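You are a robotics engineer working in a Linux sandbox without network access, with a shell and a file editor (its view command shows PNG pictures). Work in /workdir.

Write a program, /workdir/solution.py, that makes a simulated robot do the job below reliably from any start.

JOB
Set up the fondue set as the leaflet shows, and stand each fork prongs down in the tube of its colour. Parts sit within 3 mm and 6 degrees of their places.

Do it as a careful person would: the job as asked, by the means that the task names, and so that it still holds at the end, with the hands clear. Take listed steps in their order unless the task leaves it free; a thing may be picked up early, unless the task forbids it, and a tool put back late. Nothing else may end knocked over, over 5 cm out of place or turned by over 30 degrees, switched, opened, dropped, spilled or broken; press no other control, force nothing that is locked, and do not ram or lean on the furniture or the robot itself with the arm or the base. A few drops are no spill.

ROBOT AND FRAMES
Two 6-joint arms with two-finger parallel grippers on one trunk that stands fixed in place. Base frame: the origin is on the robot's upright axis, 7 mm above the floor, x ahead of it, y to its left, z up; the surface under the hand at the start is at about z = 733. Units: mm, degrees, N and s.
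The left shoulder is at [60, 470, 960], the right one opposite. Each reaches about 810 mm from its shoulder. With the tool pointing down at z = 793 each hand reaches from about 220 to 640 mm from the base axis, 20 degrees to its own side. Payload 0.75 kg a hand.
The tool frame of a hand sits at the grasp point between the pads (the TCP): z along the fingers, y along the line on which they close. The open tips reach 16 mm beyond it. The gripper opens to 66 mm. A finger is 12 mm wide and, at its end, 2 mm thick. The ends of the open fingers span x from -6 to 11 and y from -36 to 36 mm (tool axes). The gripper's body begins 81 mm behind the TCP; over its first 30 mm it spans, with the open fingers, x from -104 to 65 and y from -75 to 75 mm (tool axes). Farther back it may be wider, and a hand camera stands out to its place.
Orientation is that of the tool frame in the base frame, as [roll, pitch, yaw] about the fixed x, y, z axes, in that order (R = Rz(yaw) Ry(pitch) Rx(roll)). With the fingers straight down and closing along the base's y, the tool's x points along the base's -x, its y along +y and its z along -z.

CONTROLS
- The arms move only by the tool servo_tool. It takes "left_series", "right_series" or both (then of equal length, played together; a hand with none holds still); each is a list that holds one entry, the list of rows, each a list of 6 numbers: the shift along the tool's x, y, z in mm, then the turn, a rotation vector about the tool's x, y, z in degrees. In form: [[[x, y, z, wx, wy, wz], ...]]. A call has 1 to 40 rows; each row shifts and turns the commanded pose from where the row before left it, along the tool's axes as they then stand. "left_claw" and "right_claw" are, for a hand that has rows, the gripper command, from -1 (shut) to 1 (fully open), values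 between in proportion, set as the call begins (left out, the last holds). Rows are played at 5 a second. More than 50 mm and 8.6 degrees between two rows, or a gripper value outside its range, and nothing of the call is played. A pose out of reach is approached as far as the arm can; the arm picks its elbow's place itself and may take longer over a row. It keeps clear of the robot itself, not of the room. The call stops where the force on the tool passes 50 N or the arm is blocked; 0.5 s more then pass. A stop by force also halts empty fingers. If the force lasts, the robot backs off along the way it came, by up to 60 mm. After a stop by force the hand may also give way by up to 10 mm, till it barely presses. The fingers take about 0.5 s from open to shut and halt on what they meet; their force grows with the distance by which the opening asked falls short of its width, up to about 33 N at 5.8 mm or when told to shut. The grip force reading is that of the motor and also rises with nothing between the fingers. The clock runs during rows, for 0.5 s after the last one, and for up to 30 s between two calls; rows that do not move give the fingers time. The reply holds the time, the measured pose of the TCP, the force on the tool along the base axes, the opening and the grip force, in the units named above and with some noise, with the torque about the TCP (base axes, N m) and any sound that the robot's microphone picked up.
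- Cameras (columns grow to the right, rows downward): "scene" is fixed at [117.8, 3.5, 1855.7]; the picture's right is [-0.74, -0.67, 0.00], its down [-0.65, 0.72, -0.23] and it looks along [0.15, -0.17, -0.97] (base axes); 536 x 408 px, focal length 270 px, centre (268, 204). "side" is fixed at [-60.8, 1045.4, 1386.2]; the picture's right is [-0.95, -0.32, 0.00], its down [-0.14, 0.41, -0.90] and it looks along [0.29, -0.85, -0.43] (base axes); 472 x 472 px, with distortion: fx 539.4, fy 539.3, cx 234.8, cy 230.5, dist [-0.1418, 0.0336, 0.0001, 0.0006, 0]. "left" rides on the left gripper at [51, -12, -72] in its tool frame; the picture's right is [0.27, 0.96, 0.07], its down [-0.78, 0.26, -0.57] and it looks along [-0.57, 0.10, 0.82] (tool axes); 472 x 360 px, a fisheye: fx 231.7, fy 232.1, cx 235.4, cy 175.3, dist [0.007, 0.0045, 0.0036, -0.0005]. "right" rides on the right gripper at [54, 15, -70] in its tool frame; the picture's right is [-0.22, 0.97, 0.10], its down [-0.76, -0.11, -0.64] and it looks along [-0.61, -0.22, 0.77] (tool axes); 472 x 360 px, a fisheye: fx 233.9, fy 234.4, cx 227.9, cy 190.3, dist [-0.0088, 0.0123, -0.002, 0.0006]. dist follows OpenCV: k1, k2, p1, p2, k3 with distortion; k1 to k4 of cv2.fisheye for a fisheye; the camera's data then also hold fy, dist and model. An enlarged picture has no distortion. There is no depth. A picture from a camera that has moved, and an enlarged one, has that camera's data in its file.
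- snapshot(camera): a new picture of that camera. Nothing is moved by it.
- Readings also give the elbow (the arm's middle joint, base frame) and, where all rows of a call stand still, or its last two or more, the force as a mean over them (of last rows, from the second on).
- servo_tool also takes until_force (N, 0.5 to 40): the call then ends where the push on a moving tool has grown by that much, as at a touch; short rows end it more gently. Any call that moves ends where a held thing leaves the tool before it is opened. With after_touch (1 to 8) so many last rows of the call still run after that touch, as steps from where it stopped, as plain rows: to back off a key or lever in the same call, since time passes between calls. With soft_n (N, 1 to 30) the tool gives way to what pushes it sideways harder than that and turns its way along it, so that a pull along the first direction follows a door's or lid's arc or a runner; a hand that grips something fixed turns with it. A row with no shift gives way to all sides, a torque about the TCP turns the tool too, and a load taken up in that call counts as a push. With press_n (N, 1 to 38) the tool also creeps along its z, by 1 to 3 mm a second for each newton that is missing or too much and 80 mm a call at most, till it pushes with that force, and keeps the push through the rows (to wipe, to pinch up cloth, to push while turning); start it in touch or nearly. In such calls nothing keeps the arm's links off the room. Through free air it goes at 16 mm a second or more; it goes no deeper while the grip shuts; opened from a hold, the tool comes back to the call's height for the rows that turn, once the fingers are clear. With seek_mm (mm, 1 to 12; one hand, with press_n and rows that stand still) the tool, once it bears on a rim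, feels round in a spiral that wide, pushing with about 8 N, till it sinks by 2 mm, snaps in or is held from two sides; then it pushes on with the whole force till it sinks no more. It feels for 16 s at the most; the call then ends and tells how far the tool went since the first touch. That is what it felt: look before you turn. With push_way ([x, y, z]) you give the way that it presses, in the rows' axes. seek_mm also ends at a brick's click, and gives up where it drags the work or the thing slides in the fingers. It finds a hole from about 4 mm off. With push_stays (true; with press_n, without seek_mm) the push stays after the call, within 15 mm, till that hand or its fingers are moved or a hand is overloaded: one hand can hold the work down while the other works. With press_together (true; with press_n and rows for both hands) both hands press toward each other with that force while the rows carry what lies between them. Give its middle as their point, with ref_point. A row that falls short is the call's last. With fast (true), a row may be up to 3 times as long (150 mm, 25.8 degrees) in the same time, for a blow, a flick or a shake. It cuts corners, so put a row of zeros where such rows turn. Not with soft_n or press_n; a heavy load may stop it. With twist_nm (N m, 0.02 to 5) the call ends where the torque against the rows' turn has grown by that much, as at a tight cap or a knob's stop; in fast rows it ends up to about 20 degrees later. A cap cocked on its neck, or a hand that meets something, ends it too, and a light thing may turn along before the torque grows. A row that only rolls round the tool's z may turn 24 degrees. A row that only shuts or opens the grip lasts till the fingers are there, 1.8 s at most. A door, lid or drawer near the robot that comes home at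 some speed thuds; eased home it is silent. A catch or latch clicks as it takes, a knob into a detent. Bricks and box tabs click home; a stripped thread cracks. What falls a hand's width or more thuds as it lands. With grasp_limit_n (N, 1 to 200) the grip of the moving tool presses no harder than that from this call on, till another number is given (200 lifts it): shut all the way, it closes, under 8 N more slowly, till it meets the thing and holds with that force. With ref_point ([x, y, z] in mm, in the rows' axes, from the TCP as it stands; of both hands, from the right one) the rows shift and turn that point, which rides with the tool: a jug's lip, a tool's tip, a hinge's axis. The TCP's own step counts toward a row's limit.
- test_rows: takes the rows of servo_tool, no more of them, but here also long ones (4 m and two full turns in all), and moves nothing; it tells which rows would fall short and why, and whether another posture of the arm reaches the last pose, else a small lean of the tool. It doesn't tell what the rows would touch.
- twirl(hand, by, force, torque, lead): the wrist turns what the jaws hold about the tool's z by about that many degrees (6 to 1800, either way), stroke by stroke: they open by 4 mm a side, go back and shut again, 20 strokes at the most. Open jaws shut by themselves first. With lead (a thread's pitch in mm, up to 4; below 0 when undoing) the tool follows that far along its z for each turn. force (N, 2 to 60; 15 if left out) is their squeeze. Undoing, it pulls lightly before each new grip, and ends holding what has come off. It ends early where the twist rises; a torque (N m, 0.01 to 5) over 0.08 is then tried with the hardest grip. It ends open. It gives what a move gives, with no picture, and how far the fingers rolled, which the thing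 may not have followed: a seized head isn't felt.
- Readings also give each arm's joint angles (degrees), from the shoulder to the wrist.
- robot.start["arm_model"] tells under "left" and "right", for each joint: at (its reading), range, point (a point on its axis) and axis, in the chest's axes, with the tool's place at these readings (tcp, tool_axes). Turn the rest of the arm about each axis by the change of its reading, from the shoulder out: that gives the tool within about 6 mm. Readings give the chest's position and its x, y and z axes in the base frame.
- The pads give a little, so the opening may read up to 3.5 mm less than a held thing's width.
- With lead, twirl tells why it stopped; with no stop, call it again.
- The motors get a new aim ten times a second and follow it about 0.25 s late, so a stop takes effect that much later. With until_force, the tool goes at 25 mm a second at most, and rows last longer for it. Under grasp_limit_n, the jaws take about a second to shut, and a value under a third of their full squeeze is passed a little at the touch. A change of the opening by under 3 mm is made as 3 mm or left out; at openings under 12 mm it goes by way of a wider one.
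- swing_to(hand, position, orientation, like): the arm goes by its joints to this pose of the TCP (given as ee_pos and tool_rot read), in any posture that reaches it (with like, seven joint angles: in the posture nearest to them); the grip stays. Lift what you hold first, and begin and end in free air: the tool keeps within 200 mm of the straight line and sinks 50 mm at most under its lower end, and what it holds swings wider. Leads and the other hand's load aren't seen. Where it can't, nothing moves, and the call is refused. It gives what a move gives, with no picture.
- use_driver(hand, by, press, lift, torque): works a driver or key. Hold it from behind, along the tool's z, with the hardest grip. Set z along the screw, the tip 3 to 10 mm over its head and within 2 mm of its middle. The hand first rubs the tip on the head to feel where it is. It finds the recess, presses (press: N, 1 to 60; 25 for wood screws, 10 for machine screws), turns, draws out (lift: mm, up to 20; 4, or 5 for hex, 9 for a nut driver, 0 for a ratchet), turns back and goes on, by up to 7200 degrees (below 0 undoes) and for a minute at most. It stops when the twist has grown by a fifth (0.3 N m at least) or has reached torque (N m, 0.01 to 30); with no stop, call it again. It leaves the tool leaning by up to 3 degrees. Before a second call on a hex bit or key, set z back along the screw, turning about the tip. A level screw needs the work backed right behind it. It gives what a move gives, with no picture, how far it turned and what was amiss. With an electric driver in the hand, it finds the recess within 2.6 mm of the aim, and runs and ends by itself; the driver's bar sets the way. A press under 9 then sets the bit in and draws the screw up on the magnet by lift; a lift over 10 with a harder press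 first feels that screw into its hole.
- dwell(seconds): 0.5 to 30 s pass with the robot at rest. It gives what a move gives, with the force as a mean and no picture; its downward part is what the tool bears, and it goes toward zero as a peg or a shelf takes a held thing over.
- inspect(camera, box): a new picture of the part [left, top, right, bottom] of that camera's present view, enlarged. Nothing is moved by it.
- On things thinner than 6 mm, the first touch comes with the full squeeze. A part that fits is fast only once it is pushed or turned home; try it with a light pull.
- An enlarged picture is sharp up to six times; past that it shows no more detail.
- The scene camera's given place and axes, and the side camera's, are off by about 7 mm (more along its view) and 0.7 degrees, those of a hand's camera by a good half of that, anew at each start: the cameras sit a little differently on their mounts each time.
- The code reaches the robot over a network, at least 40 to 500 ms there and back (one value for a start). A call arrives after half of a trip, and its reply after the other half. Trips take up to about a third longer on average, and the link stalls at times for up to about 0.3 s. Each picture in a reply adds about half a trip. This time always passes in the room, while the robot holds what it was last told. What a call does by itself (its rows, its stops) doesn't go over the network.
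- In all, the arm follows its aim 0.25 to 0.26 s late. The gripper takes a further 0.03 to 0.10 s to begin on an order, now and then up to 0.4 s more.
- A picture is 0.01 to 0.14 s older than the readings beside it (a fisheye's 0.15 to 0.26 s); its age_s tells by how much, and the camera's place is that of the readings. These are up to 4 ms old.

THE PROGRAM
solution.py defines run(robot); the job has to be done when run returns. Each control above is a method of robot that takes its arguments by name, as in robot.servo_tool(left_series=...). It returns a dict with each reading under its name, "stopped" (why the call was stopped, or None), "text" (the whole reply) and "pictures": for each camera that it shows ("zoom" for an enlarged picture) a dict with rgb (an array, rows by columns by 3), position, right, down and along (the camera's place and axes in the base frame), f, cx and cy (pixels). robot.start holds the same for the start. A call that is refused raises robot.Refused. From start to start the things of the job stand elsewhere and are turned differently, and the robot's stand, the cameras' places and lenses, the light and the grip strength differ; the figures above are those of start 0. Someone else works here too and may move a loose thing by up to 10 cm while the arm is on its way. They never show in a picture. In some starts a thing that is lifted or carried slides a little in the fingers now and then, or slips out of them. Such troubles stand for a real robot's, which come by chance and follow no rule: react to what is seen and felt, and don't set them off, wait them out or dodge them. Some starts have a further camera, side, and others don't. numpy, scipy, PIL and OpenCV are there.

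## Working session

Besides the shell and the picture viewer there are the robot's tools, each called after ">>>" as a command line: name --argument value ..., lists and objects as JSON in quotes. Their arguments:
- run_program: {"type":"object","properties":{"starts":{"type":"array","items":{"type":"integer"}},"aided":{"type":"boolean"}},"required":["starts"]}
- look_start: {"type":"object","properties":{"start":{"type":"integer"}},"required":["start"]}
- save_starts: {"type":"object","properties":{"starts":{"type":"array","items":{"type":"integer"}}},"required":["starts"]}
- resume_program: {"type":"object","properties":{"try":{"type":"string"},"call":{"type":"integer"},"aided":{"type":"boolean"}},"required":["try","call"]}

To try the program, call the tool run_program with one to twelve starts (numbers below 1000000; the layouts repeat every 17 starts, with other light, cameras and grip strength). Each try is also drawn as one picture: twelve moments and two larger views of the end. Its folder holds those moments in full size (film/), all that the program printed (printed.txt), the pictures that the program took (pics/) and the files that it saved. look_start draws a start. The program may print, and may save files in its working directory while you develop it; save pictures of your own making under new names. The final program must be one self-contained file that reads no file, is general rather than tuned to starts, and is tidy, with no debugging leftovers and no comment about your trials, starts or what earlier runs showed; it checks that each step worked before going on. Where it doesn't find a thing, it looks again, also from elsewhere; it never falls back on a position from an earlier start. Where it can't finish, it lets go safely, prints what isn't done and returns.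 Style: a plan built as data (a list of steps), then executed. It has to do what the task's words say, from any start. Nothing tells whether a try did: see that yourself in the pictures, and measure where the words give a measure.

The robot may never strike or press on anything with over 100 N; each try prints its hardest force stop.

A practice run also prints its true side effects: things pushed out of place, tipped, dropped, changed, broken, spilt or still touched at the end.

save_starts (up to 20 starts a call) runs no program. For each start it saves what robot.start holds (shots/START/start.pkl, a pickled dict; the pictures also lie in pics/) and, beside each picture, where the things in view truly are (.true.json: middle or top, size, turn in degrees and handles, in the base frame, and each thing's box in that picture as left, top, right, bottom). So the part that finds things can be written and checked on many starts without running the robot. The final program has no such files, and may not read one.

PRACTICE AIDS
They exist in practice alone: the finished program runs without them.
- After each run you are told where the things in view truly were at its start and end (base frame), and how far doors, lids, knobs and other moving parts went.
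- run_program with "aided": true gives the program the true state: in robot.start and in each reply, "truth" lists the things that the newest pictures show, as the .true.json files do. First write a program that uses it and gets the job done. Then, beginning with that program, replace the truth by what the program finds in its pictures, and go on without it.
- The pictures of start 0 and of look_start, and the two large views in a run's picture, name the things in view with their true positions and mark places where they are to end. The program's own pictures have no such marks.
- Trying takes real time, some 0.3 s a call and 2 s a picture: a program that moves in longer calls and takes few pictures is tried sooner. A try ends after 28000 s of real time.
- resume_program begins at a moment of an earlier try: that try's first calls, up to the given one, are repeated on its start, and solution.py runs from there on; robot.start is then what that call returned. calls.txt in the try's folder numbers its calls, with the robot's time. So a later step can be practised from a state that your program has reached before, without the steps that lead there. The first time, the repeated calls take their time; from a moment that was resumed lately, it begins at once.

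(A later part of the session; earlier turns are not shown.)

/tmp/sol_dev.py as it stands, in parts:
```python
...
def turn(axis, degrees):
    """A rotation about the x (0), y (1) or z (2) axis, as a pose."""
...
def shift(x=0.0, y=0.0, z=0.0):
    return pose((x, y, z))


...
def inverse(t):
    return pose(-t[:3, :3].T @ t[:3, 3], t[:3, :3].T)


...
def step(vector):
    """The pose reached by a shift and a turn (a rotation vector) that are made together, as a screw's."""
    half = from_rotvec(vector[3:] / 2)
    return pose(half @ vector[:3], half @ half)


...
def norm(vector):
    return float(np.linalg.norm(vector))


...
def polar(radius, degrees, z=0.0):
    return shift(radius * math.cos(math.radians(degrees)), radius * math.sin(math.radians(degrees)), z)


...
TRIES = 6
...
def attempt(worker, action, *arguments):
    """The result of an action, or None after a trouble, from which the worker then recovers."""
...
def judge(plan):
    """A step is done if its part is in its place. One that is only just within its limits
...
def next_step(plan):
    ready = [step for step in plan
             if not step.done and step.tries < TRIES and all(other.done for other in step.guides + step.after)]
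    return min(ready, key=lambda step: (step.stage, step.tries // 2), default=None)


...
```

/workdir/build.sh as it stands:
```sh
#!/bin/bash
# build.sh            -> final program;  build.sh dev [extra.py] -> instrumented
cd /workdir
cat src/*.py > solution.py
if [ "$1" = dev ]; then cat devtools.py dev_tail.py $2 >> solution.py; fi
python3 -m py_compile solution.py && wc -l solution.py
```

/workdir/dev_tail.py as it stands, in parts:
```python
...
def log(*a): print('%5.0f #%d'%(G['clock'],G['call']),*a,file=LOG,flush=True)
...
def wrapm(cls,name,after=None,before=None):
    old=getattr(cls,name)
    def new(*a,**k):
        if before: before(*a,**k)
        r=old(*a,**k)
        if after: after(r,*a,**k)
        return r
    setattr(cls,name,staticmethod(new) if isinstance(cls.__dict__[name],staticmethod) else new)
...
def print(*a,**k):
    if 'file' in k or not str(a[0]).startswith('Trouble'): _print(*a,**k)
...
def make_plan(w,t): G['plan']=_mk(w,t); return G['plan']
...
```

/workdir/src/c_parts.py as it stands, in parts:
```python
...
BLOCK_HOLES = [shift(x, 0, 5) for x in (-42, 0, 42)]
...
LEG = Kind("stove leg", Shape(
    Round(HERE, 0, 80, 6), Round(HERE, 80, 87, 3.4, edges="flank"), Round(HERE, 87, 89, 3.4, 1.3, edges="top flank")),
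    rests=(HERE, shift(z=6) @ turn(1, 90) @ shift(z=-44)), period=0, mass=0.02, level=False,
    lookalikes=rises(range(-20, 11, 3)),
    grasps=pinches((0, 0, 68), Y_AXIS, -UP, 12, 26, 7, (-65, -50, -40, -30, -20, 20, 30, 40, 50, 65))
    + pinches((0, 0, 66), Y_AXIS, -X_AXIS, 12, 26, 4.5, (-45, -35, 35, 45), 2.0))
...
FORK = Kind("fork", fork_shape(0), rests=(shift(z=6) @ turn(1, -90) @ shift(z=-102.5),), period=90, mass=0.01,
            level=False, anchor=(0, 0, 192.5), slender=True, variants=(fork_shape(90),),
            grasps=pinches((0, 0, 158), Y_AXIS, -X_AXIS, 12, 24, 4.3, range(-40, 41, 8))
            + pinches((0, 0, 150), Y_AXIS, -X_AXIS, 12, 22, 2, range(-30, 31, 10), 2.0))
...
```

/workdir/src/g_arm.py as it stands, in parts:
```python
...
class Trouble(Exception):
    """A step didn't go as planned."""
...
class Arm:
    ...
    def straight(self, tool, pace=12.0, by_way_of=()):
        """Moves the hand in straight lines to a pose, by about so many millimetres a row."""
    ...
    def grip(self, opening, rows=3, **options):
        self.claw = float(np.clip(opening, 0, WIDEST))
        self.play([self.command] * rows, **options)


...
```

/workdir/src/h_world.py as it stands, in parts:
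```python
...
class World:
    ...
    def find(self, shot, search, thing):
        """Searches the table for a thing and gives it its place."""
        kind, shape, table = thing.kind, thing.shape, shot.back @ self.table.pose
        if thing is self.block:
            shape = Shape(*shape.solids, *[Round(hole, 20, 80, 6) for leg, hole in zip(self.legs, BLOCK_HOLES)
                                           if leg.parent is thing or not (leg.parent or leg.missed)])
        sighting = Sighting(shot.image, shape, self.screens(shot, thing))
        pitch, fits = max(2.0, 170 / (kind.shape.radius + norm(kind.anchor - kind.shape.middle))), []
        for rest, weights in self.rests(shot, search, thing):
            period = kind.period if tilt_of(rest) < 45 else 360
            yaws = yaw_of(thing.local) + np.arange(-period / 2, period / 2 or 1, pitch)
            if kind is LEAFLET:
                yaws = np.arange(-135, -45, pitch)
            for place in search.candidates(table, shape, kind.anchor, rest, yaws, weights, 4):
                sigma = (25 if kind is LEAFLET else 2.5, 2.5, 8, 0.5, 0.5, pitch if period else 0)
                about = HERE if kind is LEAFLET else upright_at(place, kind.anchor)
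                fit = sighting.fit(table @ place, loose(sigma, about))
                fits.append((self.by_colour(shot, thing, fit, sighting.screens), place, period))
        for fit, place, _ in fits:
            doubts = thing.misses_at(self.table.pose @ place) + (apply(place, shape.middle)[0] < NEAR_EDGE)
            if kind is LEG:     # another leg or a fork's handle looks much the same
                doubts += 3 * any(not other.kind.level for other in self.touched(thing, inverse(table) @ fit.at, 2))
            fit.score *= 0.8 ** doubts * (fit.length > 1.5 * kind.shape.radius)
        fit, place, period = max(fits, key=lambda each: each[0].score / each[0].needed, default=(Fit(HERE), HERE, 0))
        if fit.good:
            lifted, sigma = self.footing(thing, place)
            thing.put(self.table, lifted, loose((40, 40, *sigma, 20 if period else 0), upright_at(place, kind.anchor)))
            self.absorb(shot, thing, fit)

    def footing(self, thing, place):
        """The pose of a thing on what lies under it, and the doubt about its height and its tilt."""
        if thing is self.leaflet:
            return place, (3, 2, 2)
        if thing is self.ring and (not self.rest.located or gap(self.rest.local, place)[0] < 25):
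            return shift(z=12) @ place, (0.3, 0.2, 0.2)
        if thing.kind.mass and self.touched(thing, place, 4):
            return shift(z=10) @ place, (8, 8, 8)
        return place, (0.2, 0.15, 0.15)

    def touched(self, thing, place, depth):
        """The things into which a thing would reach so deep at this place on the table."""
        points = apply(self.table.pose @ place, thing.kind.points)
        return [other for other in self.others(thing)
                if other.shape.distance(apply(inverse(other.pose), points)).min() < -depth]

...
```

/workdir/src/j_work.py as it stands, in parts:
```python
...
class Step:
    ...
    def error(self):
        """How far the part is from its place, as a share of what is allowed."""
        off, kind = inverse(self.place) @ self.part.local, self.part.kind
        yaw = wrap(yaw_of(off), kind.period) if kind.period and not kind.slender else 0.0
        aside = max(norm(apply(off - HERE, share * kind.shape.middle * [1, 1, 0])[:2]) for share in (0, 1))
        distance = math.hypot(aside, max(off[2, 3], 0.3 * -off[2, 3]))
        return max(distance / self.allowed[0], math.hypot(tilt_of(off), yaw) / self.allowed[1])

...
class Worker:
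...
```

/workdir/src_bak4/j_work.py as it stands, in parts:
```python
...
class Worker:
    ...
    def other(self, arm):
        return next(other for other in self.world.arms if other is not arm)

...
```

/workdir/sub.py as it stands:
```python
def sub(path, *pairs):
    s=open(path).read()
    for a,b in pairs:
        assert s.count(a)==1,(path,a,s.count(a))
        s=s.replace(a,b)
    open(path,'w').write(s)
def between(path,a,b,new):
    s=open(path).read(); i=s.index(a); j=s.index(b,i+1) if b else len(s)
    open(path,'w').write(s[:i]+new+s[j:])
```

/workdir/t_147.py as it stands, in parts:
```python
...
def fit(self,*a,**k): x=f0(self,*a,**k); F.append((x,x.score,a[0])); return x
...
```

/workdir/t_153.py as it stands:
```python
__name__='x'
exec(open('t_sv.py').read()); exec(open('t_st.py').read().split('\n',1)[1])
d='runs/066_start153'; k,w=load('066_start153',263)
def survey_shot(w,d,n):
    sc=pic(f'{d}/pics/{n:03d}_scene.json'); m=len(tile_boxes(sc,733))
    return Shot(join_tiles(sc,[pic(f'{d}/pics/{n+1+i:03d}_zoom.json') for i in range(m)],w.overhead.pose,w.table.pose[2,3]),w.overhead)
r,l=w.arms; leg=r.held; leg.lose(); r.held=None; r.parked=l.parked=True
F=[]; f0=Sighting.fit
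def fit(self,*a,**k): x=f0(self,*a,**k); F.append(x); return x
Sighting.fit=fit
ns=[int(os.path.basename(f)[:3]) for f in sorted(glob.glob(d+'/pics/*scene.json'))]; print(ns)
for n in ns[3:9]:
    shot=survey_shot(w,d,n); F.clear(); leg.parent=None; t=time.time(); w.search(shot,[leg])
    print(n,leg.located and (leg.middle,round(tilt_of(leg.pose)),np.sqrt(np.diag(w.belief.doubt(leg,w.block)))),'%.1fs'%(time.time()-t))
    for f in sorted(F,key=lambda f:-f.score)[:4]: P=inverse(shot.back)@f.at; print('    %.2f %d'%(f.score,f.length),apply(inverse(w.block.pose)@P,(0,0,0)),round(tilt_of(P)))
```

```bash
cd /workdir && cat x_inj.py; python3 - <<'E'
from sub import sub
sub('src/h_world.py',
("""            if kind is LEG:     # another leg or a fork's handle looks much the same
                doubts += 3 * any(not other.kind.level for other in self.touched(thing, inverse(table) @ fit.at, 2))
""","""            if kind is LEG:
                doubts += self.leg_doubts(thing, inverse(table) @ fit.at)
"""),
("""    def footing(self, thing, place):
""","""    def leg_doubts(self, leg, place):
        \"\"\"Much looks like a leg, above all another leg or a fork; only in a hole of its block is it to be expected.\"\"\"
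        in_hole = self.block.located and any(norm((self.block.local @ hole - place)[:2, 3]) < 9 for hole in BLOCK_HOLES)
        return (not in_hole) + 3 * any(not other.kind.level for other in self.touched(leg, place, 2))

    def footing(self, thing, place):
"""))
E
python3 t_147.py; python3 t_153.py | grep -v "^   "
```

```text
def _inj(r,k,arm,thing,move):
    if thing.kind is RING and move.spot is None and not G.get('inj') and os.urandom(1)[0]<100:
        G['inj']=1; thing.nominal=thing.nominal@turn(2,22); log('INJECT ring yaw')
wrapm(Worker,'take',_inj)
[0, 4, 31, 93, 138, 218, 276, 291, 306, 320, 335, 364, 380, 403]
31 (array([ 383.33, -387.55,  791.32]), 3) 2.9s
    0.41 0.41 104 [-42.54   0.98   5.35] [-41.8   -2.06  12.39] 0
    0.55 0.55 103 [-0.49  0.42  5.26] [-0.26  0.19  5.95] 0
    0.55 0.55 109 [14.65  8.59  5.26] [-0.26  2.41 12.54] 0
    0.11 0.09 103 [32.54  8.73  5.22] [33.74  8.36  7.78] 0
93 (array([ 382.63, -388.3 ,  791.59]), 1) 2.8s
    0.40 0.40 104 [-42.54   0.98   5.34] [-41.84  -2.1   12.49] 0
    0.49 0.49 105 [-0.49  0.42  5.26] [ 0.37 -1.11  8.16] 0
    0.41 0.41 107 [41.55 -0.14  5.18] [43.05 -2.3  11.19] 0
    0.55 0.55 140 [-3.31 17.39  5.32] [-2.07  8.37 31.17] 1
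138 (array([ 342.93, -352.3 ,  790.51]), 1) 3.0s
    0.42 0.33 100 [-43.56  17.07   5.4 ] [-43.89  16.64   6.38] 0
    0.73 0.59 104 [-50.42 -19.66   5.3 ] [-50.45 -19.61   4.09] 0
    0.50 0.50 105 [-0.49  0.41  5.27] [ 0.45 -1.31  8.04] 0
    0.49 0.49 107 [42.43  1.65  5.19] [42.37 -0.5   8.16] 0
218 (array([ 382.68, -388.27,  791.31]), 1) 3.0s
    0.44 0.35 100 [-43.56  17.07   5.39] [-43.89  16.69   6.32] 0
    0.49 0.49 105 [-0.49  0.42  5.26] [ 0.39 -1.2   8.1 ] 0
    0.47 0.47 105 [41.55 -0.14  5.18] [42.66 -1.19  6.29] 0
    0.52 0.52 140 [-3.31 17.39  5.32] [-2.09  8.44 31.08] 1
276 (array([ 392.45, -428.51,  791.84]), 3) 2.9s
    0.41 0.33 101 [-4.19 15.58  5.31] [-3.93 15.83  5.41] 0
    0.45 0.36 100 [-43.56  17.06   5.39] [-43.75  16.55   6.38] 0
    0.42 0.42 105 [38.03 -7.34  5.16] [40.35 -6.53  5.1 ] 1
    0.28 0.23 102 [36.06 15.9   5.23] [35.71 15.91  6.33] 0
291 (array([ 392.5 , -428.46,  791.89]), 3) 3.0s
    0.41 0.33 101 [-4.18 15.58  5.31] [-3.93 15.81  5.3 ] 0
    0.45 0.36 100 [-43.55  17.06   5.39] [-43.76  16.54   6.4 ] 0
    0.42 0.42 105 [38.04 -7.34  5.16] [40.36 -6.51  5.12] 1
    0.28 0.23 102 [36.06 15.9   5.23] [35.72 15.93  6.03] 0
[0, 4, 68, 139, 201, 270, 301, 345, 355, 414, 474, 501, 521, 544, 569, 695, 773, 836, 910]
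139 (array([ 227.11, -524.04,  787.61]), 1, array([3.58, 4.04, 7.84, 2.49, 2.19, 0.33])) 3.0s
201 (array([ 228.92, -522.12,  786.  ]), 8, array([3.8 , 4.18, 7.74, 2.63, 2.35, 0.34])) 2.9s
270 (array([ 228.21, -522.61,  786.59]), 6, array([3.54, 4.13, 7.77, 2.56, 2.17, 0.33])) 3.0s
301 (array([ 229.23, -526.43,  787.46]), 1, array([3.47, 4.07, 7.85, 2.51, 2.15, 0.33])) 3.0s
345 (array([ 229.04, -526.65,  787.25]), 1, array([3.46, 4.05, 7.84, 2.51, 2.15, 0.33])) 3.1s
355 (array([ 229.38, -526.2 ,  786.52]), 3, array([3.52, 4.1 , 7.82, 2.53, 2.2 , 0.33])) 3.3s
```

```bash
cd /workdir && for f in runs/0[3-6]*_start*/log.txt; do awk -v f=${f:5:12} '/ MOVE /{m=$4" "$5} /grip 0 ->/{g=$2; o=$6" "$7} /left the tool/{ if(m!="iron ring") print f,m,"grip",g,o,"slip",$2,$12,prev} !/STOPPED|REGAIN|SOUND/{prev=$3" "$4" "$5}' $f; done; grep -l "left the tool" runs/06[25]*/printed.txt
```

```text
036_start37/ burner cover grip #195 11.1 32.9 slip #200 28 burner cover tilt
037_start46/  grip #184 26.0 10.4 slip #189 1 straight err [
037_start46/  grip #214 26.0 33.0 slip #223 7 straight err [-1.6
037_start46/  grip #248 26.5 12.9 slip #255 7 straight err [-2.2
037_start46/  grip #279 26.0 32.8 slip #286 7 straight err [-2.7
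037_start50/  grip #191 27.4 11.2 slip #200 8 straight err [-0.5
037_start50/  grip #265 26.0 13.7 slip #272 5 straight err [-0.
038_start49/ burner cup grip #78 11.0 24.7 slip #80 8 grip 0 ->
040_start46/ burner cover grip #310 26.0 32.6 slip #315 7 straight err [-1.9
040_start46/ burner cover grip #333 26.0 32.8 slip #338 8 straight err [-2.1
040_start46/ burner cover grip #354 26.0 32.5 slip #359 7 straight err [-2.6
040_start46/ burner cover grip #373 26.0 33.0 slip #378 8 straight err [-2.7
040_start46/ burner cover grip #401 25.7 32.8 slip #406 8 straight err [-2.3
040_start46/ burner cover grip #456 26.0 32.8 slip #461 1 straight err [0.5
040_start46/ burner cover grip #478 26.0 32.8 slip #483 8 straight err [-1.8
040_start46/ burner cover grip #502 26.0 32.6 slip #507 8 straight err [-2.5
040_start50/ burner cover grip #471 26.0 23.7 slip #478 4 straight err [-0.
040_start50/ burner cover grip #495 26.1 22.9 slip #502 5 straight err [-1.4
040_start50/ burner cover grip #518 26.1 22.5 slip #523 7 straight err [-2.7
040_start50/ burner cover grip #541 26.0 22.7 slip #548 1 straight err [-0.4
040_start50/ burner cover grip #565 26.0 23.1 slip #572 5 straight err [-1.5
040_start50/ burner cover grip #618 26.3 23.1 slip #625 1 straight err [-0.3
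040_start50/ burner cover grip #647 26.0 22.3 slip #652 8 straight err [-2.7
040_start50/ burner cover grip #668 26.0 23.0 slip #675 7 straight err [-3.4
041_start46/ burner cover grip #194 11.2 32.8 slip #196 8 grip 0 ->
041_start48/ burner cover grip #233 20.0 30.1 slip #235 9 grip 0 ->
046_start66/  grip #73 26.3 24.2 slip #79 34 PATH 111 
046_start66/  grip #73 26.3 24.2 slip the hand): {self.side} arm was
048_start49/  grip #79 26.0 25.3 slip #163 9 CARRY 11 0
048_start49/  grip #79 26.0 25.3 slip the hand): {self.side} arm was
048_start66/  grip #74 26.6 24.0 slip #97 36 CARRY 2 0
048_start66/  grip #74 26.6 24.0 slip the hand): {self.side} arm was
048_start83/  grip #72 26.1 33.3 slip #110 11 CARRY 4 40
048_start83/  grip #72 26.1 33.3 slip the hand): {self.side} arm was
050_start49/  grip #78 26.2 25.1 slip #140 30 CARRY 7 80
050_start49/  grip #78 26.2 25.1 slip the hand): {self.side} arm was
050_start66/  grip #73 26.3 24.2 slip #79 39 PATH 111 
050_start66/  grip #73 26.3 24.2 slip the hand): {self.side} arm was
050_start83/  grip #70 25.7 32.5 slip #148 21 CARRY 10 0
050_start83/  grip #70 25.7 32.5 slip the hand): {self.side} arm was
051_start66/  grip #74 26.3 23.9 slip #118 27 CARRY 2 120
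051_start66/  grip #74 26.3 23.9 slip the hand): {self.side} arm was
052_start66/  grip #73 26.0 24.3 slip #136 15 SEAT m -1.4/2.7/35.9
052_start66/  grip #73 26.0 24.3 slip the hand): {self.side} arm was
053_start73/ burner cover grip #190 10.9 33.0 slip #192 9 grip 0 ->
054_start75/ burner cover grip #263 10.9 32.8 slip #265 7 grip 0 ->
054_start75/ burner cover grip #294 20.4 32.6 slip #299 9 burner cover tilt
054_start75/ burner cover grip #357 10.8 32.9 slip #359 11 grip 0 ->
056_start105 burner cover grip #240 21.5 33.4 slip #246 5 burner cover tilt
056_start114 green fork grip #841 11.4 21.3 slip #843 8 grip 0 ->
060_start113  grip #201 28.1 7.4 slip #203 3 grip 0 ->
060_start113  grip #299 28.4 7.6 slip #301 6 grip 0 ->
060_start114  grip #403 28.3 21.0 slip #405 8 grip 0 ->
060_start114  grip #403 28.3 21.0 slip the hand): {self.side} arm was
061_start117 burner cover grip #217 11.2 28.3 slip #223 14 burner cover tilt
064_start133 burner cup grip #72 4.3 33.2 slip #74 10 grip 0 ->
064_start133 burner cover grip #247 21.4 32.6 slip #252 7 burner cover tilt
066_start153 stove leg grip #258 10.4 32.5 slip #263 5 stove leg tilt
runs/062_start127/printed.txt
runs/062_start130/printed.txt
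```

```bash
cd /workdir && cat > x_drop.py <<'E'

import random
def _drop(r,k,thing,move):
    if id(thing) in G or thing.kind is FORK and random.random()<.4: return
    G[id(thing)]=1; arm=move.arm
    arm.straight(polar(random.uniform(0,22),random.uniform(0,360))@turn(2,0)*0+shift(*polar(random.uniform(0,20),random.uniform(0,360),random.uniform(-15,25))[:3,3])@arm.hand.pose,10)
    arm.grip(arm.opening+5); log('DROP',thing.name)
    arm.straight(shift(z=15)@arm.hand.pose,10); arm.grip(0); raise Trouble('injected drop')
wrapm(Worker,'pick',_drop)
def experiment(robot):
    random.seed(os.urandom(8))
    k=Worker(robot); w=k.world; tubes=next(filter(None, (attempt(k, k.prepare) for _ in range(TRIES))), None); plan=make_plan(w,tubes); plan=plan[3:6]+plan[8:]
    while step := next_step(plan):
        step.tries += 1
        attempt(k, k.install, step); attempt(k, k.look_over); judge(plan)
    print([int(s.done) for s in plan],[s.tries for s in plan])
E
sed -n '/def grip/,/def creep/p' src/g_arm.py | head -90; ./build.sh dev x_drop.py
```

```text
    def grip(self, opening, rows=3, **options):
        self.claw = float(np.clip(opening, 0, WIDEST))
        self.play([self.command] * rows, **options)


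def eased(count):
    """Shares of a way, one for each row, that begin and end gently."""
    if count < 3:
        return np.arange(1, count + 1) / count
    speeds = np.minimum(np.minimum(np.arange(count + 2), np.arange(count + 2)[::-1]) + 0.6, 2.6)
    return np.cumsum(speeds) / speeds.sum()
2717 solution.py
```

>>> run_program --starts '[147,156,157,158,159,160]' --aided true

```text
start 147: the program ran to its end; ended at 1781 s after 1046 calls; force stops 1, the hardest at 50 N; side effects: none; picture: runs/068_start147/film.png
truly, at the start (base frame, mm): slate slab middle [603.0, -80.0, 782.0], turned -89.0 degrees; burner cup middle [427.0, -173.0, 749.0], turned 102.0 degrees; fuel paste tin middle [283.0, -184.0, 752.0], turned -94.0 degrees; burner cover middle [373.0, -43.0, 746.0], turned -12.0 degrees; stove leg middle [371.0, -355.0, 788.0], turned -54.0 degrees; stove leg middle [389.0, -393.0, 788.0], turned 44.0 degrees; stove leg middle [408.0, -430.0, 788.0], turned 103.0 degrees; iron ring middle [548.0, 250.0, 753.0], turned -65.0 degrees; small caquelon middle [583.0, -382.0, 772.0], turned 50.0 degrees; long fork middle [366.0, 249.0, 744.0], turned -98.0 degrees; long fork middle [268.0, 284.0, 744.0], turned 96.0 degrees; long fork middle [309.0, 263.0, 744.0], turned -81.0 degrees; long fork middle [422.0, 274.0, 744.0], turned 93.0 degrees; leg block middle [389.0, -393.0, 751.0], turned -64.0 degrees; wooden rest middle [551.0, 253.0, 744.0], turned -85.0 degrees
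truly, at the end (base frame, mm): slate slab middle [603.0, -80.0, 782.0], turned -89.0 degrees; burner cup middle [427.0, -173.0, 749.0], turned 102.0 degrees; fuel paste tin middle [283.0, -184.0, 752.0], turned -94.0 degrees; burner cover middle [373.0, -43.0, 746.0], turned -12.0 degrees; stove leg middle [570.0, -93.0, 800.0], turned -163.0 degrees; stove leg middle [568.0, 21.0, 800.0], turned 30.0 degrees; stove leg middle [669.0, -34.0, 800.0], turned -44.0 degrees; iron ring middle [548.0, 250.0, 753.0], turned -65.0 degrees; small caquelon middle [583.0, -382.0, 772.0], turned 50.0 degrees; long fork middle [675.0, -188.0, 858.0], turned -119.0 degrees; long fork middle [542.0, -191.0, 858.0], turned -72.0 degrees; long fork middle [629.0, -188.0, 858.0], turned 152.0 degrees; long fork middle [582.0, -186.0, 858.0], turned -90.0 degrees
[1, 1, 1, 1, 1, 1, 1] [6, 3, 2, 2, 2, 1, 3]

start 156: the program ran to its end; ended at 1318 s after 917 calls; force stops 0; side effects: fondue leg0 on the floor; fondue fork blue on the floor; picture: runs/068_start156/film.png
truly, at the start (base frame, mm): slate slab middle [547.0, -91.0, 776.0], turned 177.0 degrees; burner cup middle [296.0, -63.0, 743.0], turned 179.0 degrees; fuel paste tin middle [285.0, -183.0, 746.0], turned -112.0 degrees; burner cover middle [326.0, 72.0, 740.0], turned 14.0 degrees; stove leg middle [269.0, -297.0, 782.0], turned 29.0 degrees; stove leg middle [276.0, -338.0, 782.0], turned 55.0 degrees; stove leg middle [283.0, -379.0, 782.0], turned -73.0 degrees; iron ring middle [542.0, 241.0, 747.0], turned -71.0 degrees; small caquelon middle [504.0, -301.0, 766.0], turned -160.0 degrees; long fork middle [246.0, 277.0, 738.0], turned -93.0 degrees; long fork middle [316.0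, 297.0, 738.0], turned 88.0 degrees; long fork middle [403.0, 296.0, 738.0], turned 83.0 degrees; long fork middle [349.0, 297.0, 738.0], turned -95.0 degrees; leg block middle [276.0, -338.0, 745.0], turned -81.0 degrees; wooden rest middle [538.0, 238.0, 738.0], turned -92.0 degrees
truly, at the end (base frame, mm): slate slab middle [547.0, -91.0, 776.0], turned 177.0 degrees; burner cup middle [296.0, -63.0, 743.0], turned 179.0 degrees; fuel paste tin middle [289.0, -179.0, 746.0], turned -113.0 degrees; burner cover middle [326.0, 72.0, 740.0], turned 14.0 degrees; stove leg middle [-54.0, -285.0, -2.0], turned 99.0 degrees; stove leg middle [537.0, -58.0, 794.0], turned -105.0 degrees; stove leg middle [651.0, -64.0, 794.0], turned 57.0 degrees; iron ring middle [542.0, 241.0, 747.0], turned -71.0 degrees; small caquelon middle [504.0, -301.0, 766.0], turned -160.0 degrees; long fork middle [63.0, 270.0, 34.0], turned -5.0 degrees; long fork middle [439.0, -14.0, 852.0], turned 177.0 degrees; long fork middle [437.0, -111.0, 852.0], turned 155.0 degrees; long fork middle [436.0, -69.0, 851.0], turned 177.0 degrees
[1, 1, 0, 1, 1, 1, 0] [5, 4, 6, 1, 1, 1, 6]

start 157: the program ran to its end; ended at 1729 s after 818 calls; force stops 0; side effects: none; picture: runs/068_start157/film.png
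truly, at the start (base frame, mm): slate slab middle [515.0, -206.0, 775.0], turned -113.0 degrees; burner cup middle [334.0, -193.0, 742.0], turned 149.0 degrees; fuel paste tin middle [317.0, -328.0, 745.0], turned 64.0 degrees; burner cover middle [349.0, -19.0, 739.0], turned -15.0 degrees; stove leg middle [300.0, -448.0, 781.0], turned -49.0 degrees; stove leg middle [292.0, -489.0, 781.0], turned -78.0 degrees; stove leg middle [285.0, -531.0, 781.0], turned -134.0 degrees; iron ring middle [561.0, 109.0, 746.0], turned 67.0 degrees; small caquelon middle [488.0, -586.0, 765.0], turned 29.0 degrees; long fork middle [483.0, 188.0, 737.0], turned -111.0 degrees; long fork middle [441.0, 163.0, 737.0], turned -110.0 degrees; long fork middle [382.0, 157.0, 737.0], turned -104.0 degrees; long fork middle [331.0, 144.0, 737.0], turned -100.0 degrees; leg block middle [292.0, -489.0, 744.0], turned -100.0 degrees; wooden rest middle [562.0, 105.0, 737.0], turned -124.0 degrees; leaflet middle [805.0, -291.0, 864.0], turned -102.0 degrees
truly, at the end (base frame, mm): slate slab middle [519.0, -203.0, 775.0], turned -112.0 degrees; burner cup middle [334.0, -193.0, 742.0], turned 149.0 degrees; fuel paste tin middle [317.0, -328.0, 745.0], turned 64.0 degrees; burner cover middle [349.0, -19.0, 739.0], turned -15.0 degrees; stove leg middle [483.0, -202.0, 793.0], turned 168.0 degrees; stove leg middle [267.0, -478.0, 762.0], turned -79.0 degrees; stove leg middle [597.0, -187.0, 793.0], turned 38.0 degrees; iron ring middle [561.0, 109.0, 746.0], turned 67.0 degrees; small caquelon middle [488.0, -586.0, 765.0], turned 29.0 degrees; long fork middle [540.0, -337.0, 851.0], turned -94.0 degrees; long fork middle [417.0, -287.0, 851.0], turned 124.0 degrees; long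 fork middle [492.0, -312.0, 851.0], turned 35.0 degrees; long fork middle [459.0, -296.0, 851.0], turned 129.0 degrees; leg block middle [291.0, -489.0, 744.0], turned -101.0 degrees
[1, 0, 1, 1, 1, 1, 1] [2, 6, 5, 2, 2, 2, 1]

start 158: the program ran to its end; ended at 1464 s after 805 calls; force stops 0; side effects: none; picture: runs/068_start158/film.png
truly, at the start (base frame, mm): slate slab middle [527.0, -100.0, 776.0], turned -85.0 degrees; burner cup middle [293.0, -116.0, 744.0], turned 173.0 degrees; fuel paste tin middle [357.0, -267.0, 747.0], turned -21.0 degrees; burner cover middle [324.0, 44.0, 740.0], turned 166.0 degrees; stove leg middle [356.0, -345.0, 782.0], turned -82.0 degrees; stove leg middle [327.0, -375.0, 782.0], turned -135.0 degrees; stove leg middle [298.0, -406.0, 782.0], turned -68.0 degrees; iron ring middle [562.0, 226.0, 747.0], turned -21.0 degrees; small caquelon middle [534.0, -416.0, 766.0], turned 102.0 degrees; long fork middle [428.0, 275.0, 739.0], turned -84.0 degrees; long fork middle [323.0, 244.0, 739.0], turned -100.0 degrees; long fork middle [369.0, 289.0, 739.0], turned -96.0 degrees; long fork middle [263.0, 251.0, 739.0], turned -107.0 degrees; wooden rest middle [559.0, 224.0, 739.0], turned -62.0 degrees; leg block middle [327.0, -375.0, 745.0], turned -133.0 degrees
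truly, at the end (base frame, mm): slate slab middle [528.0, -99.0, 776.0], turned -85.0 degrees; burner cup middle [293.0, -116.0, 744.0], turned 173.0 degrees; fuel paste tin middle [357.0, -267.0, 747.0], turned -21.0 degrees; burner cover middle [324.0, 44.0, 740.0], turned 166.0 degrees; stove leg middle [496.0, -114.0, 794.0], turned -51.0 degrees; stove leg middle [487.0, 0.0, 794.0], turned -159.0 degrees; stove leg middle [590.0, -49.0, 794.0], turned 174.0 degrees; iron ring middle [562.0, 226.0, 747.0], turned -21.0 degrees; small caquelon middle [534.0, -416.0, 766.0], turned 102.0 degrees; long fork middle [607.0, -210.0, 852.0], turned 156.0 degrees; long fork middle [475.0, -215.0, 852.0], turned -70.0 degrees; long fork middle [563.0, -213.0, 852.0], turned 140.0 degrees; long fork middle [518.0, -209.0, 852.0], turned 140.0 degrees
[1, 1, 1, 1, 1, 1, 1] [2, 2, 2, 2, 2, 2, 1]

start 159: the program ran to its end; ended at 1685 s after 936 calls; force stops 0; side effects: none; picture: runs/068_start159/film.png
truly, at the start (base frame, mm): slate slab middle [547.0, -30.0, 781.0], turned -83.0 degrees; burner cup middle [344.0, -82.0, 749.0], turned 34.0 degrees; fuel paste tin middle [441.0, -241.0, 752.0], turned -77.0 degrees; burner cover middle [313.0, 98.0, 745.0], turned 12.0 degrees; stove leg middle [455.0, -372.0, 787.0], turned -111.0 degrees; stove leg middle [464.0, -413.0, 787.0], turned 32.0 degrees; stove leg middle [473.0, -454.0, 787.0], turned -16.0 degrees; iron ring middle [604.0, 241.0, 752.0], turned 108.0 degrees; small caquelon middle [628.0, -323.0, 771.0], turned -5.0 degrees; long fork middle [381.0, 231.0, 744.0], turned -90.0 degrees; long fork middle [337.0, 303.0, 744.0], turned 94.0 degrees; long fork middle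 [305.0, 323.0, 744.0], turned 93.0 degrees; long fork middle [438.0, 260.0, 744.0], turned -90.0 degrees; wooden rest middle [602.0, 245.0, 744.0], turned -94.0 degrees
truly, at the end (base frame, mm): slate slab middle [547.0, -30.0, 781.0], turned -83.0 degrees; burner cup middle [343.0, -140.0, 749.0], turned 32.0 degrees; fuel paste tin middle [441.0, -241.0, 752.0], turned -77.0 degrees; burner cover middle [313.0, 98.0, 745.0], turned 12.0 degrees; stove leg middle [607.0, 23.0, 799.0], turned -65.0 degrees; stove leg middle [502.0, 68.0, 799.0], turned 128.0 degrees; stove leg middle [515.0, -46.0, 799.0], turned 97.0 degrees; iron ring middle [604.0, 241.0, 752.0], turned 108.0 degrees; small caquelon middle [628.0, -323.0, 771.0], turned -5.0 degrees; long fork middle [627.0, -128.0, 857.0], turned 171.0 degrees; long fork middle [498.0, -146.0, 857.0], turned 143.0 degrees; long fork middle [588.0, -142.0, 857.0], turned -113.0 degrees; long fork middle [535.0, -142.0, 857.0], turned 66.0 degrees
[1, 1, 1, 1, 1, 1, 1] [2, 2, 2, 2, 2, 2, 2]

start 160: the program ran to its end; ended at 1519 s after 909 calls; force stops 0; side effects: none; picture: runs/068_start160/film.png
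truly, at the start (base frame, mm): slate slab middle [634.0, -161.0, 782.0], turned -107.0 degrees; burner cup middle [452.0, -151.0, 750.0], turned -100.0 degrees; fuel paste tin middle [441.0, -282.0, 753.0], turned -127.0 degrees; burner cover middle [443.0, -8.0, 746.0], turned 160.0 degrees; stove leg middle [404.0, -379.0, 788.0], turned -172.0 degrees; stove leg middle [421.0, -418.0, 788.0], turned -131.0 degrees; stove leg middle [438.0, -456.0, 788.0], turned -89.0 degrees; iron ring middle [656.0, 147.0, 753.0], turned 92.0 degrees; small caquelon middle [594.0, -505.0, 772.0], turned 93.0 degrees; long fork middle [456.0, 189.0, 745.0], turned -103.0 degrees; long fork middle [500.0, 160.0, 745.0], turned -94.0 degrees; long fork middle [534.0, 99.0, 745.0], turned -92.0 degrees; long fork middle [412.0, 184.0, 745.0], turned -91.0 degrees; leg block middle [421.0, -418.0, 751.0], turned -67.0 degrees
truly, at the end (base frame, mm): slate slab middle [634.0, -161.0, 782.0], turned -107.0 degrees; burner cup middle [452.0, -151.0, 750.0], turned -100.0 degrees; fuel paste tin middle [441.0, -282.0, 753.0], turned -127.0 degrees; burner cover middle [443.0, -8.0, 746.0], turned 160.0 degrees; stove leg middle [405.0, -379.0, 788.0], turned -171.0 degrees; stove leg middle [599.0, -163.0, 800.0], turned -58.0 degrees; stove leg middle [711.0, -138.0, 800.0], turned -121.0 degrees; iron ring middle [656.0, 147.0, 753.0], turned 92.0 degrees; small caquelon middle [594.0, -505.0, 772.0], turned 93.0 degrees; long fork middle [668.0, -291.0, 858.0], turned 149.0 degrees; long fork middle [543.0, -249.0, 858.0], turned 135.0 degrees; long fork middle [626.0, -275.0, 858.0], turned 75.0 degrees; long fork middle [584.0, -265.0, 858.0], turned 133.0 degrees
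[1, 0, 1, 1, 1, 1, 1] [6, 6, 1, 1, 2, 2, 2]
```

```bash
cd /workdir && cat > lgl.sh <<'E'
#!/bin/bash
grep "TROUBLE\|find stove\|MOVE \|DONE\|DROP\|find [a-z]* fork N" runs/$1/log.txt | grep -v "injected" | sed -E 's/^ *[0-9]+ //; s/ +/ /g; s/stove leg/leg/g; s/array//; s/ yaw -?[0-9]+//; s/ real [0-9]+//; s/belief-true/d/; s/(DONE [a-z ]+) error.*/\1/; s/TROUBLE the/T/; s/.true \[[^]]* ([0-9.]+) ?\]/ z \1/; s/arm was stopped.*held thing.*/slip/' | cut -c1-110 | sed -n "${2:-1},${3:-60}p"
E
chmod +x lgl.sh; for s in 160 147; do echo == $s; ./lgl.sh 068_start$s | sed '/fork/,$d'; done
```

```text
== 160
#68 MOVE leg right cost 11.9 grasp 21 final
#85 DROP leg
#87 T leg has left the right hand
#102 find leg (([ 818.5, -385.2, 743.9]), 90,  z 49.5 tilt 0 d [-188. 345.7 -42.7]')
#102 Tre is no way to grip the leg and to put it in its place
#115 Tre is no way to grip the leg and to put it in its place
#128 find leg NOT FOUND
#128 MOVE leg right cost 6.4 grasp 9 final
#144 DROP leg
#146 T leg has left the right hand
#161 find leg (([ 406.5, -411.1, 793.9]), 4,  z 69.5 tilt 1 d [ 1.8 1.1 -9.4]')
#161 find leg (([ 818.4, -385.2, 743.8]), 90,  z 49.5 tilt 0 d [-184.5 343.8 -42.7]')
#161 MOVE leg right cost 0.6 grasp 14 final
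#201 DONE leg
#216 Tre is no way to grip the leg and to put it in its place
#229 Tre is no way to grip the leg and to put it in its place
#242 find leg (([ 413. , -411. , 793.7]), 1,  z 49.5 tilt 0 d [29.2 23.4 10.6]')
#242 MOVE leg right cost 6.4 grasp 19 final
#246 T leg isn't where it was
#260 MOVE leg right cost 6.4 grasp 9 final
#264 T leg isn't where it was
#278 find leg NOT FOUND
#278 MOVE leg right cost 17.1 grasp 26 final
#295 DROP leg
#297 T leg has left the right hand
#312 find leg (([ 431.9, -452.6, 793.3]), 2,  z 49.5 tilt 0 d [ 0.3 -0.3 10.3]')
#312 find leg (([ 412.8, -411.7, 794.3]), 2,  z 49.5 tilt 0 d [29.9 23.4 11.2]')
#312 MOVE leg right cost 18.4 grasp 1 final
#361 DONE leg
#376 MOVE leg right cost 6.4 grasp 19 final
#380 T leg isn't where it was
#394 MOVE leg right cost 6.4 grasp 9 final
#398 T leg isn't where it was
#412 find leg (([ 819.8, -390.8, 743.3]), 90,  z 61.5 tilt 0 d [201.8 181. -54.7]')
== 147
#86 MOVE leg right cost 18.9 grasp 0 final
#101 DROP leg
#103 T leg has left the right hand
#115 find leg (([ 337.2, -292.3, 741.4]), 90,  z 5.5 tilt 90 d [10.9 4.2 0.7]')
#115 Tre is no way to grip the leg and to put it in its place
#125 Tre is no way to grip the leg and to put it in its place
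#135 find leg (([ 346.1, -296.9, 766.4]), 90,  z 5.5 tilt 90 d [ 8.9 10.5 25.7]')
#135 MOVE leg right cost 5.6 grasp 10 final
#148 T fingers didn't close on the leg
#160 MOVE leg right cost 2.5 grasp 1 final
#173 T fingers didn't close on the leg
#185 find leg (([ 345.2, -297.5, 766.7]), 90,  z 5.5 tilt 90 d [ 8.9 10.2 25.7]')
#185 MOVE leg right cost 3.1 grasp 26 final
#226 DONE leg
#238 MOVE leg right cost 30.7 grasp 26 final
#256 DROP leg
#258 T leg has left the right hand
#270 find leg (([ 359.4, -389.4, 788. ]), 7,  z 69.5 tilt 0 d [ 2.9 0.4 -13.2]')
#270 MOVE leg right cost 33.3 grasp 26 final
#310 T right arm was stopped (stopped in row 8 (right hand): the force on the tool passed its limit at 50 N (t
#339 MOVE leg right cost 5.9 grasp 18 final
#379 DONE leg
#393 MOVE leg right cost 31.3 grasp 26 final
#409 DROP leg
#411 T leg has left the right hand
#423 find leg (([ 381.8, -399.3, 767. ]), 90,  z 30.5 tilt 90 d [1.5 1.7 0.7]')
#423 MOVE leg right cost 33.0 grasp 26 final
#463 DONE leg
```

```bash
cd /workdir && sed -n 88,94p runs/068_start160/calls.txt | cut -c1-150; cat runs/068_start160/pics/004_scene.json | cut -c1-400; echo; sed -n 1,94p src/d_view.py; for s in 156 157; do echo == $s; ./lgl.sh 068_start$s | sed '/fork/,$d' | cut -c1-90; done
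```

```text
88 168.2 s servo_tool
89 175.1 s servo_tool
90 175.3 s snapshot
91 175.6 s inspect
92 175.9 s inspect
93 176.2 s inspect
94 176.5 s inspect
{"position": [332.1, -348.6, 1821.2], "right": [0.8825, -0.4703, 0.0], "down": [-0.4633, -0.8693, -0.1723], "along": [0.081, 0.1521, -0.985], "f": 323.6, "cx": 268.0, "cy": 204.0, "age_s": 0.09}



# ---------------------------------------------------------------------------
# Pictures: projecting edges into them and measuring where the edges lie
# ---------------------------------------------------------------------------

def camera_pose(picture):
    axes = np.c_[picture["right"], picture["down"], picture["along"]]
    u, _, v = np.linalg.svd(axes)
    return pose(picture["position"], u @ v)


class Image:
    """A picture without distortion; its axes may be turned against those of its camera."""

    def __init__(self, picture, turned=np.eye(4)):
        self.rgb = np.ascontiguousarray(picture["rgb"])
        self.f = float(picture["f"])
        self.centre = np.array([picture["cx"], picture["cy"]], float) - 0.5
        self.turned = turned
        self.size = np.array(self.rgb.shape[1::-1])
        self.tones = np.log(self.rgb.astype(np.float32) + 30)
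        self.blurred = {}

    def smooth(self, sigma):
        if sigma not in self.blurred:
            self.blurred[sigma] = cv2.GaussianBlur(self.tones, (0, 0), sigma)
        return self.blurred[sigma]

    def maps(self):
        return edge_maps(self.smooth(0.8), 1)

    def pixels(self, points):
        return points[..., :2] / np.maximum(points[..., 2:], 1e-3) * self.f + self.centre

    def contains(self, pixels, border=2):
        return ((pixels >= border) & (pixels <= self.size - 1 - border)).all(-1)

    def colours(self, points):
        pixels = self.pixels(points)
        x, y = np.round(pixels[self.contains(pixels)]).astype(int).T
        return self.tones[y, x]

    def normals(self, points, tangents):
        """Unit normals of the projected edges, and the pixels that a millimetre of edge covers."""
        along = (tangents[:, :2] - points[:, :2] / points[:, 2:] * tangents[:, 2:]) / points[:, 2:] * self.f
        length = np.linalg.norm(along, axis=1)
        return np.c_[-along[:, 1], along[:, 0]] / np.maximum(length, 1e-9)[:, None], length

    def edges_across(self, pixels, normals, reach, blur, keep=4):
        """The offsets along each normal at which edges lie, and their strengths from 0 to 1."""
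        stride = max(0.5, 0.6 * blur)
        offsets = np.arange(-math.ceil(reach / stride) - 2, math.ceil(reach / stride) + 3) * stride
        tangents = np.c_[normals[:, 1], -normals[:, 0]]
        line = pixels[:, None] + offsets[None, :, None] * normals[:, None]
        side = 1.2 * blur * tangents[:, None]
        strips = [cv2.remap(self.smooth(blur), (line + k * side).astype(np.float32), None, cv2.INTER_CUBIC,
                            borderMode=cv2.BORDER_REPLICATE) for k in (-1, 0, 1)]
        across = np.linalg.norm(np.gradient(sum(strips) / 3, stride, axis=1), axis=2)
        along = np.linalg.norm(strips[2] - strips[0], axis=2) / (2.4 * blur)
        before, here, after = across[:, :-2], across[:, 1:-1], across[:, 2:]
        contrast = (np.maximum(here - 1.5 * along[:, 1:-1], 0) * math.hypot(blur, 0.8)) ** 2
        strength = contrast / (contrast + 0.05 ** 2) * (0.7 + 0.3 * contrast / (contrast + 0.2 ** 2))
        strength *= (here > before) & (here >= after) & self.contains(line[:, 1:-1], 1)
        peak = offsets[1:-1] + stride * 0.5 * (before - after) / np.minimum(before - 2 * here + after, -1e-9)
        best = np.argsort(-strength * np.exp(-0.5 * (offsets[1:-1] / reach) ** 2), axis=1)[:, :keep]
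        strength = np.take_along_axis(strength, best, 1)
        return np.where(strength > 0, np.take_along_axis(peak, best, 1), 0), strength


DIRECTIONS = 12     # of edges
SEEN = 0.38         # the share of its edges by which a thing counts as seen


def edge_maps(tones, slack):
    """For each edge direction, how well each pixel serves as such an edge, at half the picture's size."""
    gx, gy = cv2.Scharr(tones, -1, 1, 0, scale=1 / 32), cv2.Scharr(tones, -1, 0, 1, scale=1 / 32)
    xx, yy, xy = (sum(cv2.split(product)) for product in (gx * gx, gy * gy, gx * gy))
    power = np.hypot(xx - yy, 2 * xy)
    angle = 0.5 * np.arctan2(2 * xy, xx - yy)
    ridge = power / (cv2.dilate(power, np.ones((3, 3))) + 1e-9)
    strength = 255 * power / (power + 0.04 ** 2) * ridge
    kernel = cv2.getStructuringElement(cv2.MORPH_ELLIPSE, (2 * slack + 1,) * 2)
    maps = []
    for k in range(DIRECTIONS):
        fit = np.cos(angle - np.float32(k * np.pi / DIRECTIONS)) ** 2
        fit *= fit * fit
        single = cv2.dilate((strength * fit * fit).astype(np.uint8), kernel)
        maps.append(cv2.GaussianBlur(single, (0, 0), 1.2)[::2, ::2].astype(np.uint16))
    return maps


def match_edges(maps, pixels, normals, low, size):
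== 156
#62 MOVE leg right cost 10.5 grasp 18 final
#78 DROP leg
#80 T leg has left the right hand
#92 find leg (([ 722.5, -120.5, 737.7]), 90,  z 49.5 tilt 0 d [-430.8 -233.7 -44. ]')
#92 Tre is no way to grip the leg and to put it in its place
#102 Tre is no way to grip the leg and to put it in its place
#112 find leg (([723.9, -96.8, 737.7]), 90,  z 49.5 tilt 0 d [-430.8 -257.4 -44. ]')
#112 Tre is no way to grip the leg and to put it in its place
#122 Tre is no way to grip the leg and to put it in its place
#132 find leg (([ 730.1, -156.2, 737.7]), 90,  z 49.5 tilt 0 d [-440.3 -198.6 -44. ]')
#132 Tre is no way to grip the leg and to put it in its place
#142 Tre is no way to grip the leg and to put it in its place
#152 find leg (([ 722.9, -146.6, 737.7]), 90,  z 49.5 tilt 0 d [-432.6 -207.8 -44. ]')
#152 Tre is no way to grip the leg and to put it in its place
#162 find leg NOT FOUND
#162 MOVE leg right cost 1.0 grasp 7 final
#178 DROP leg
#180 T leg has left the right hand
#192 find leg (([ 279.2, -333.1, 785.3]), 0,  z 49.5 tilt 0 d [ 1.5 -1.2 8.1]')
#192 find leg (([ 723.1, -145.7, 737.7]), 90,  z 49.5 tilt 0 d [-431.8 -208.6 -44. ]')
#192 MOVE leg right cost 1.0 grasp 17 final
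#275 DONE leg
#287 Tre is no way to grip the leg and to put it in its place
#297 Tre is no way to grip the leg and to put it in its place
#307 find leg (([ 283.6, -374.1, 785.2]), 1,  z 49.5 tilt 0 d [ 0.9 -1.5 8.2]')
#307 MOVE leg right cost 10.2 grasp 21 final
#357 DONE leg
#369 MOVE leg right cost 0.7 grasp 6 final
#373 T leg isn't where it was
#384 MOVE leg right cost 0.7 grasp 16 final
#388 T leg isn't where it was
#399 find leg (([ 720.5, -178.4, 737.7]), 90,  z 61.5 tilt 0 d [-74.7 107.9 -56.1]')
== 157
#63 MOVE leg right cost 0.7 grasp 6 final
#78 DROP leg
#80 T leg has left the right hand
#92 find leg (([ 283. , -546.9, 784.8]), 0,  z 69.5 tilt 0 d [ 5.4 3.6 -12. ]')
#92 MOVE leg right cost 0.7 grasp 16 final
#133 DONE leg
#145 MOVE leg right cost 0.5 grasp 5 final
#162 DROP leg
#164 T leg has left the right hand
#176 find leg (([ 277. , -481. , 763.4]), 90,  z 30.5 tilt 90 d [-0.5 -2.6 2. ]')
#176 Tre is no way to grip the leg and to put it in its place
#186 Tre is no way to grip the leg and to put it in its place
#196 find leg (([ 698.4, -389.4, 738.5]), 90,  z 61.5 tilt 0 d [150.6 167.1 -56. ]')
#196 Tre is no way to grip the leg and to put it in its place
#206 Tre is no way to grip the leg and to put it in its place
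#216 find leg (([ 693.3, -413.7, 738.5]), 90,  z 61.5 tilt 0 d [168.1 170.3 -55.9]')
#216 Tre is no way to grip the leg and to put it in its place
#226 Tre is no way to grip the leg and to put it in its place
#236 find leg (([ 702. , -371.4, 738.5]), 90,  z 61.5 tilt 0 d [132.6 163.7 -56. ]')
#236 Tre is no way to grip the leg and to put it in its place
#246 Tre is no way to grip the leg and to put it in its place
#256 find leg NOT FOUND
#256 MOVE leg right cost 0.5 grasp 4 final
#272 DROP leg
#274 T leg has left the right hand
#286 find leg (([ 323.3, -444.5, 785.5]), 1,  z 69.5 tilt 0 d [ 4. 3.3 -11.5]')
#286 find leg (([ 276.6, -480.9, 763.2]), 90,  z 30.5 tilt 90 d [-0.5 -2.6 1.9]')
#286 MOVE leg right cost 0.3 grasp 14 final
#331 DONE leg
```

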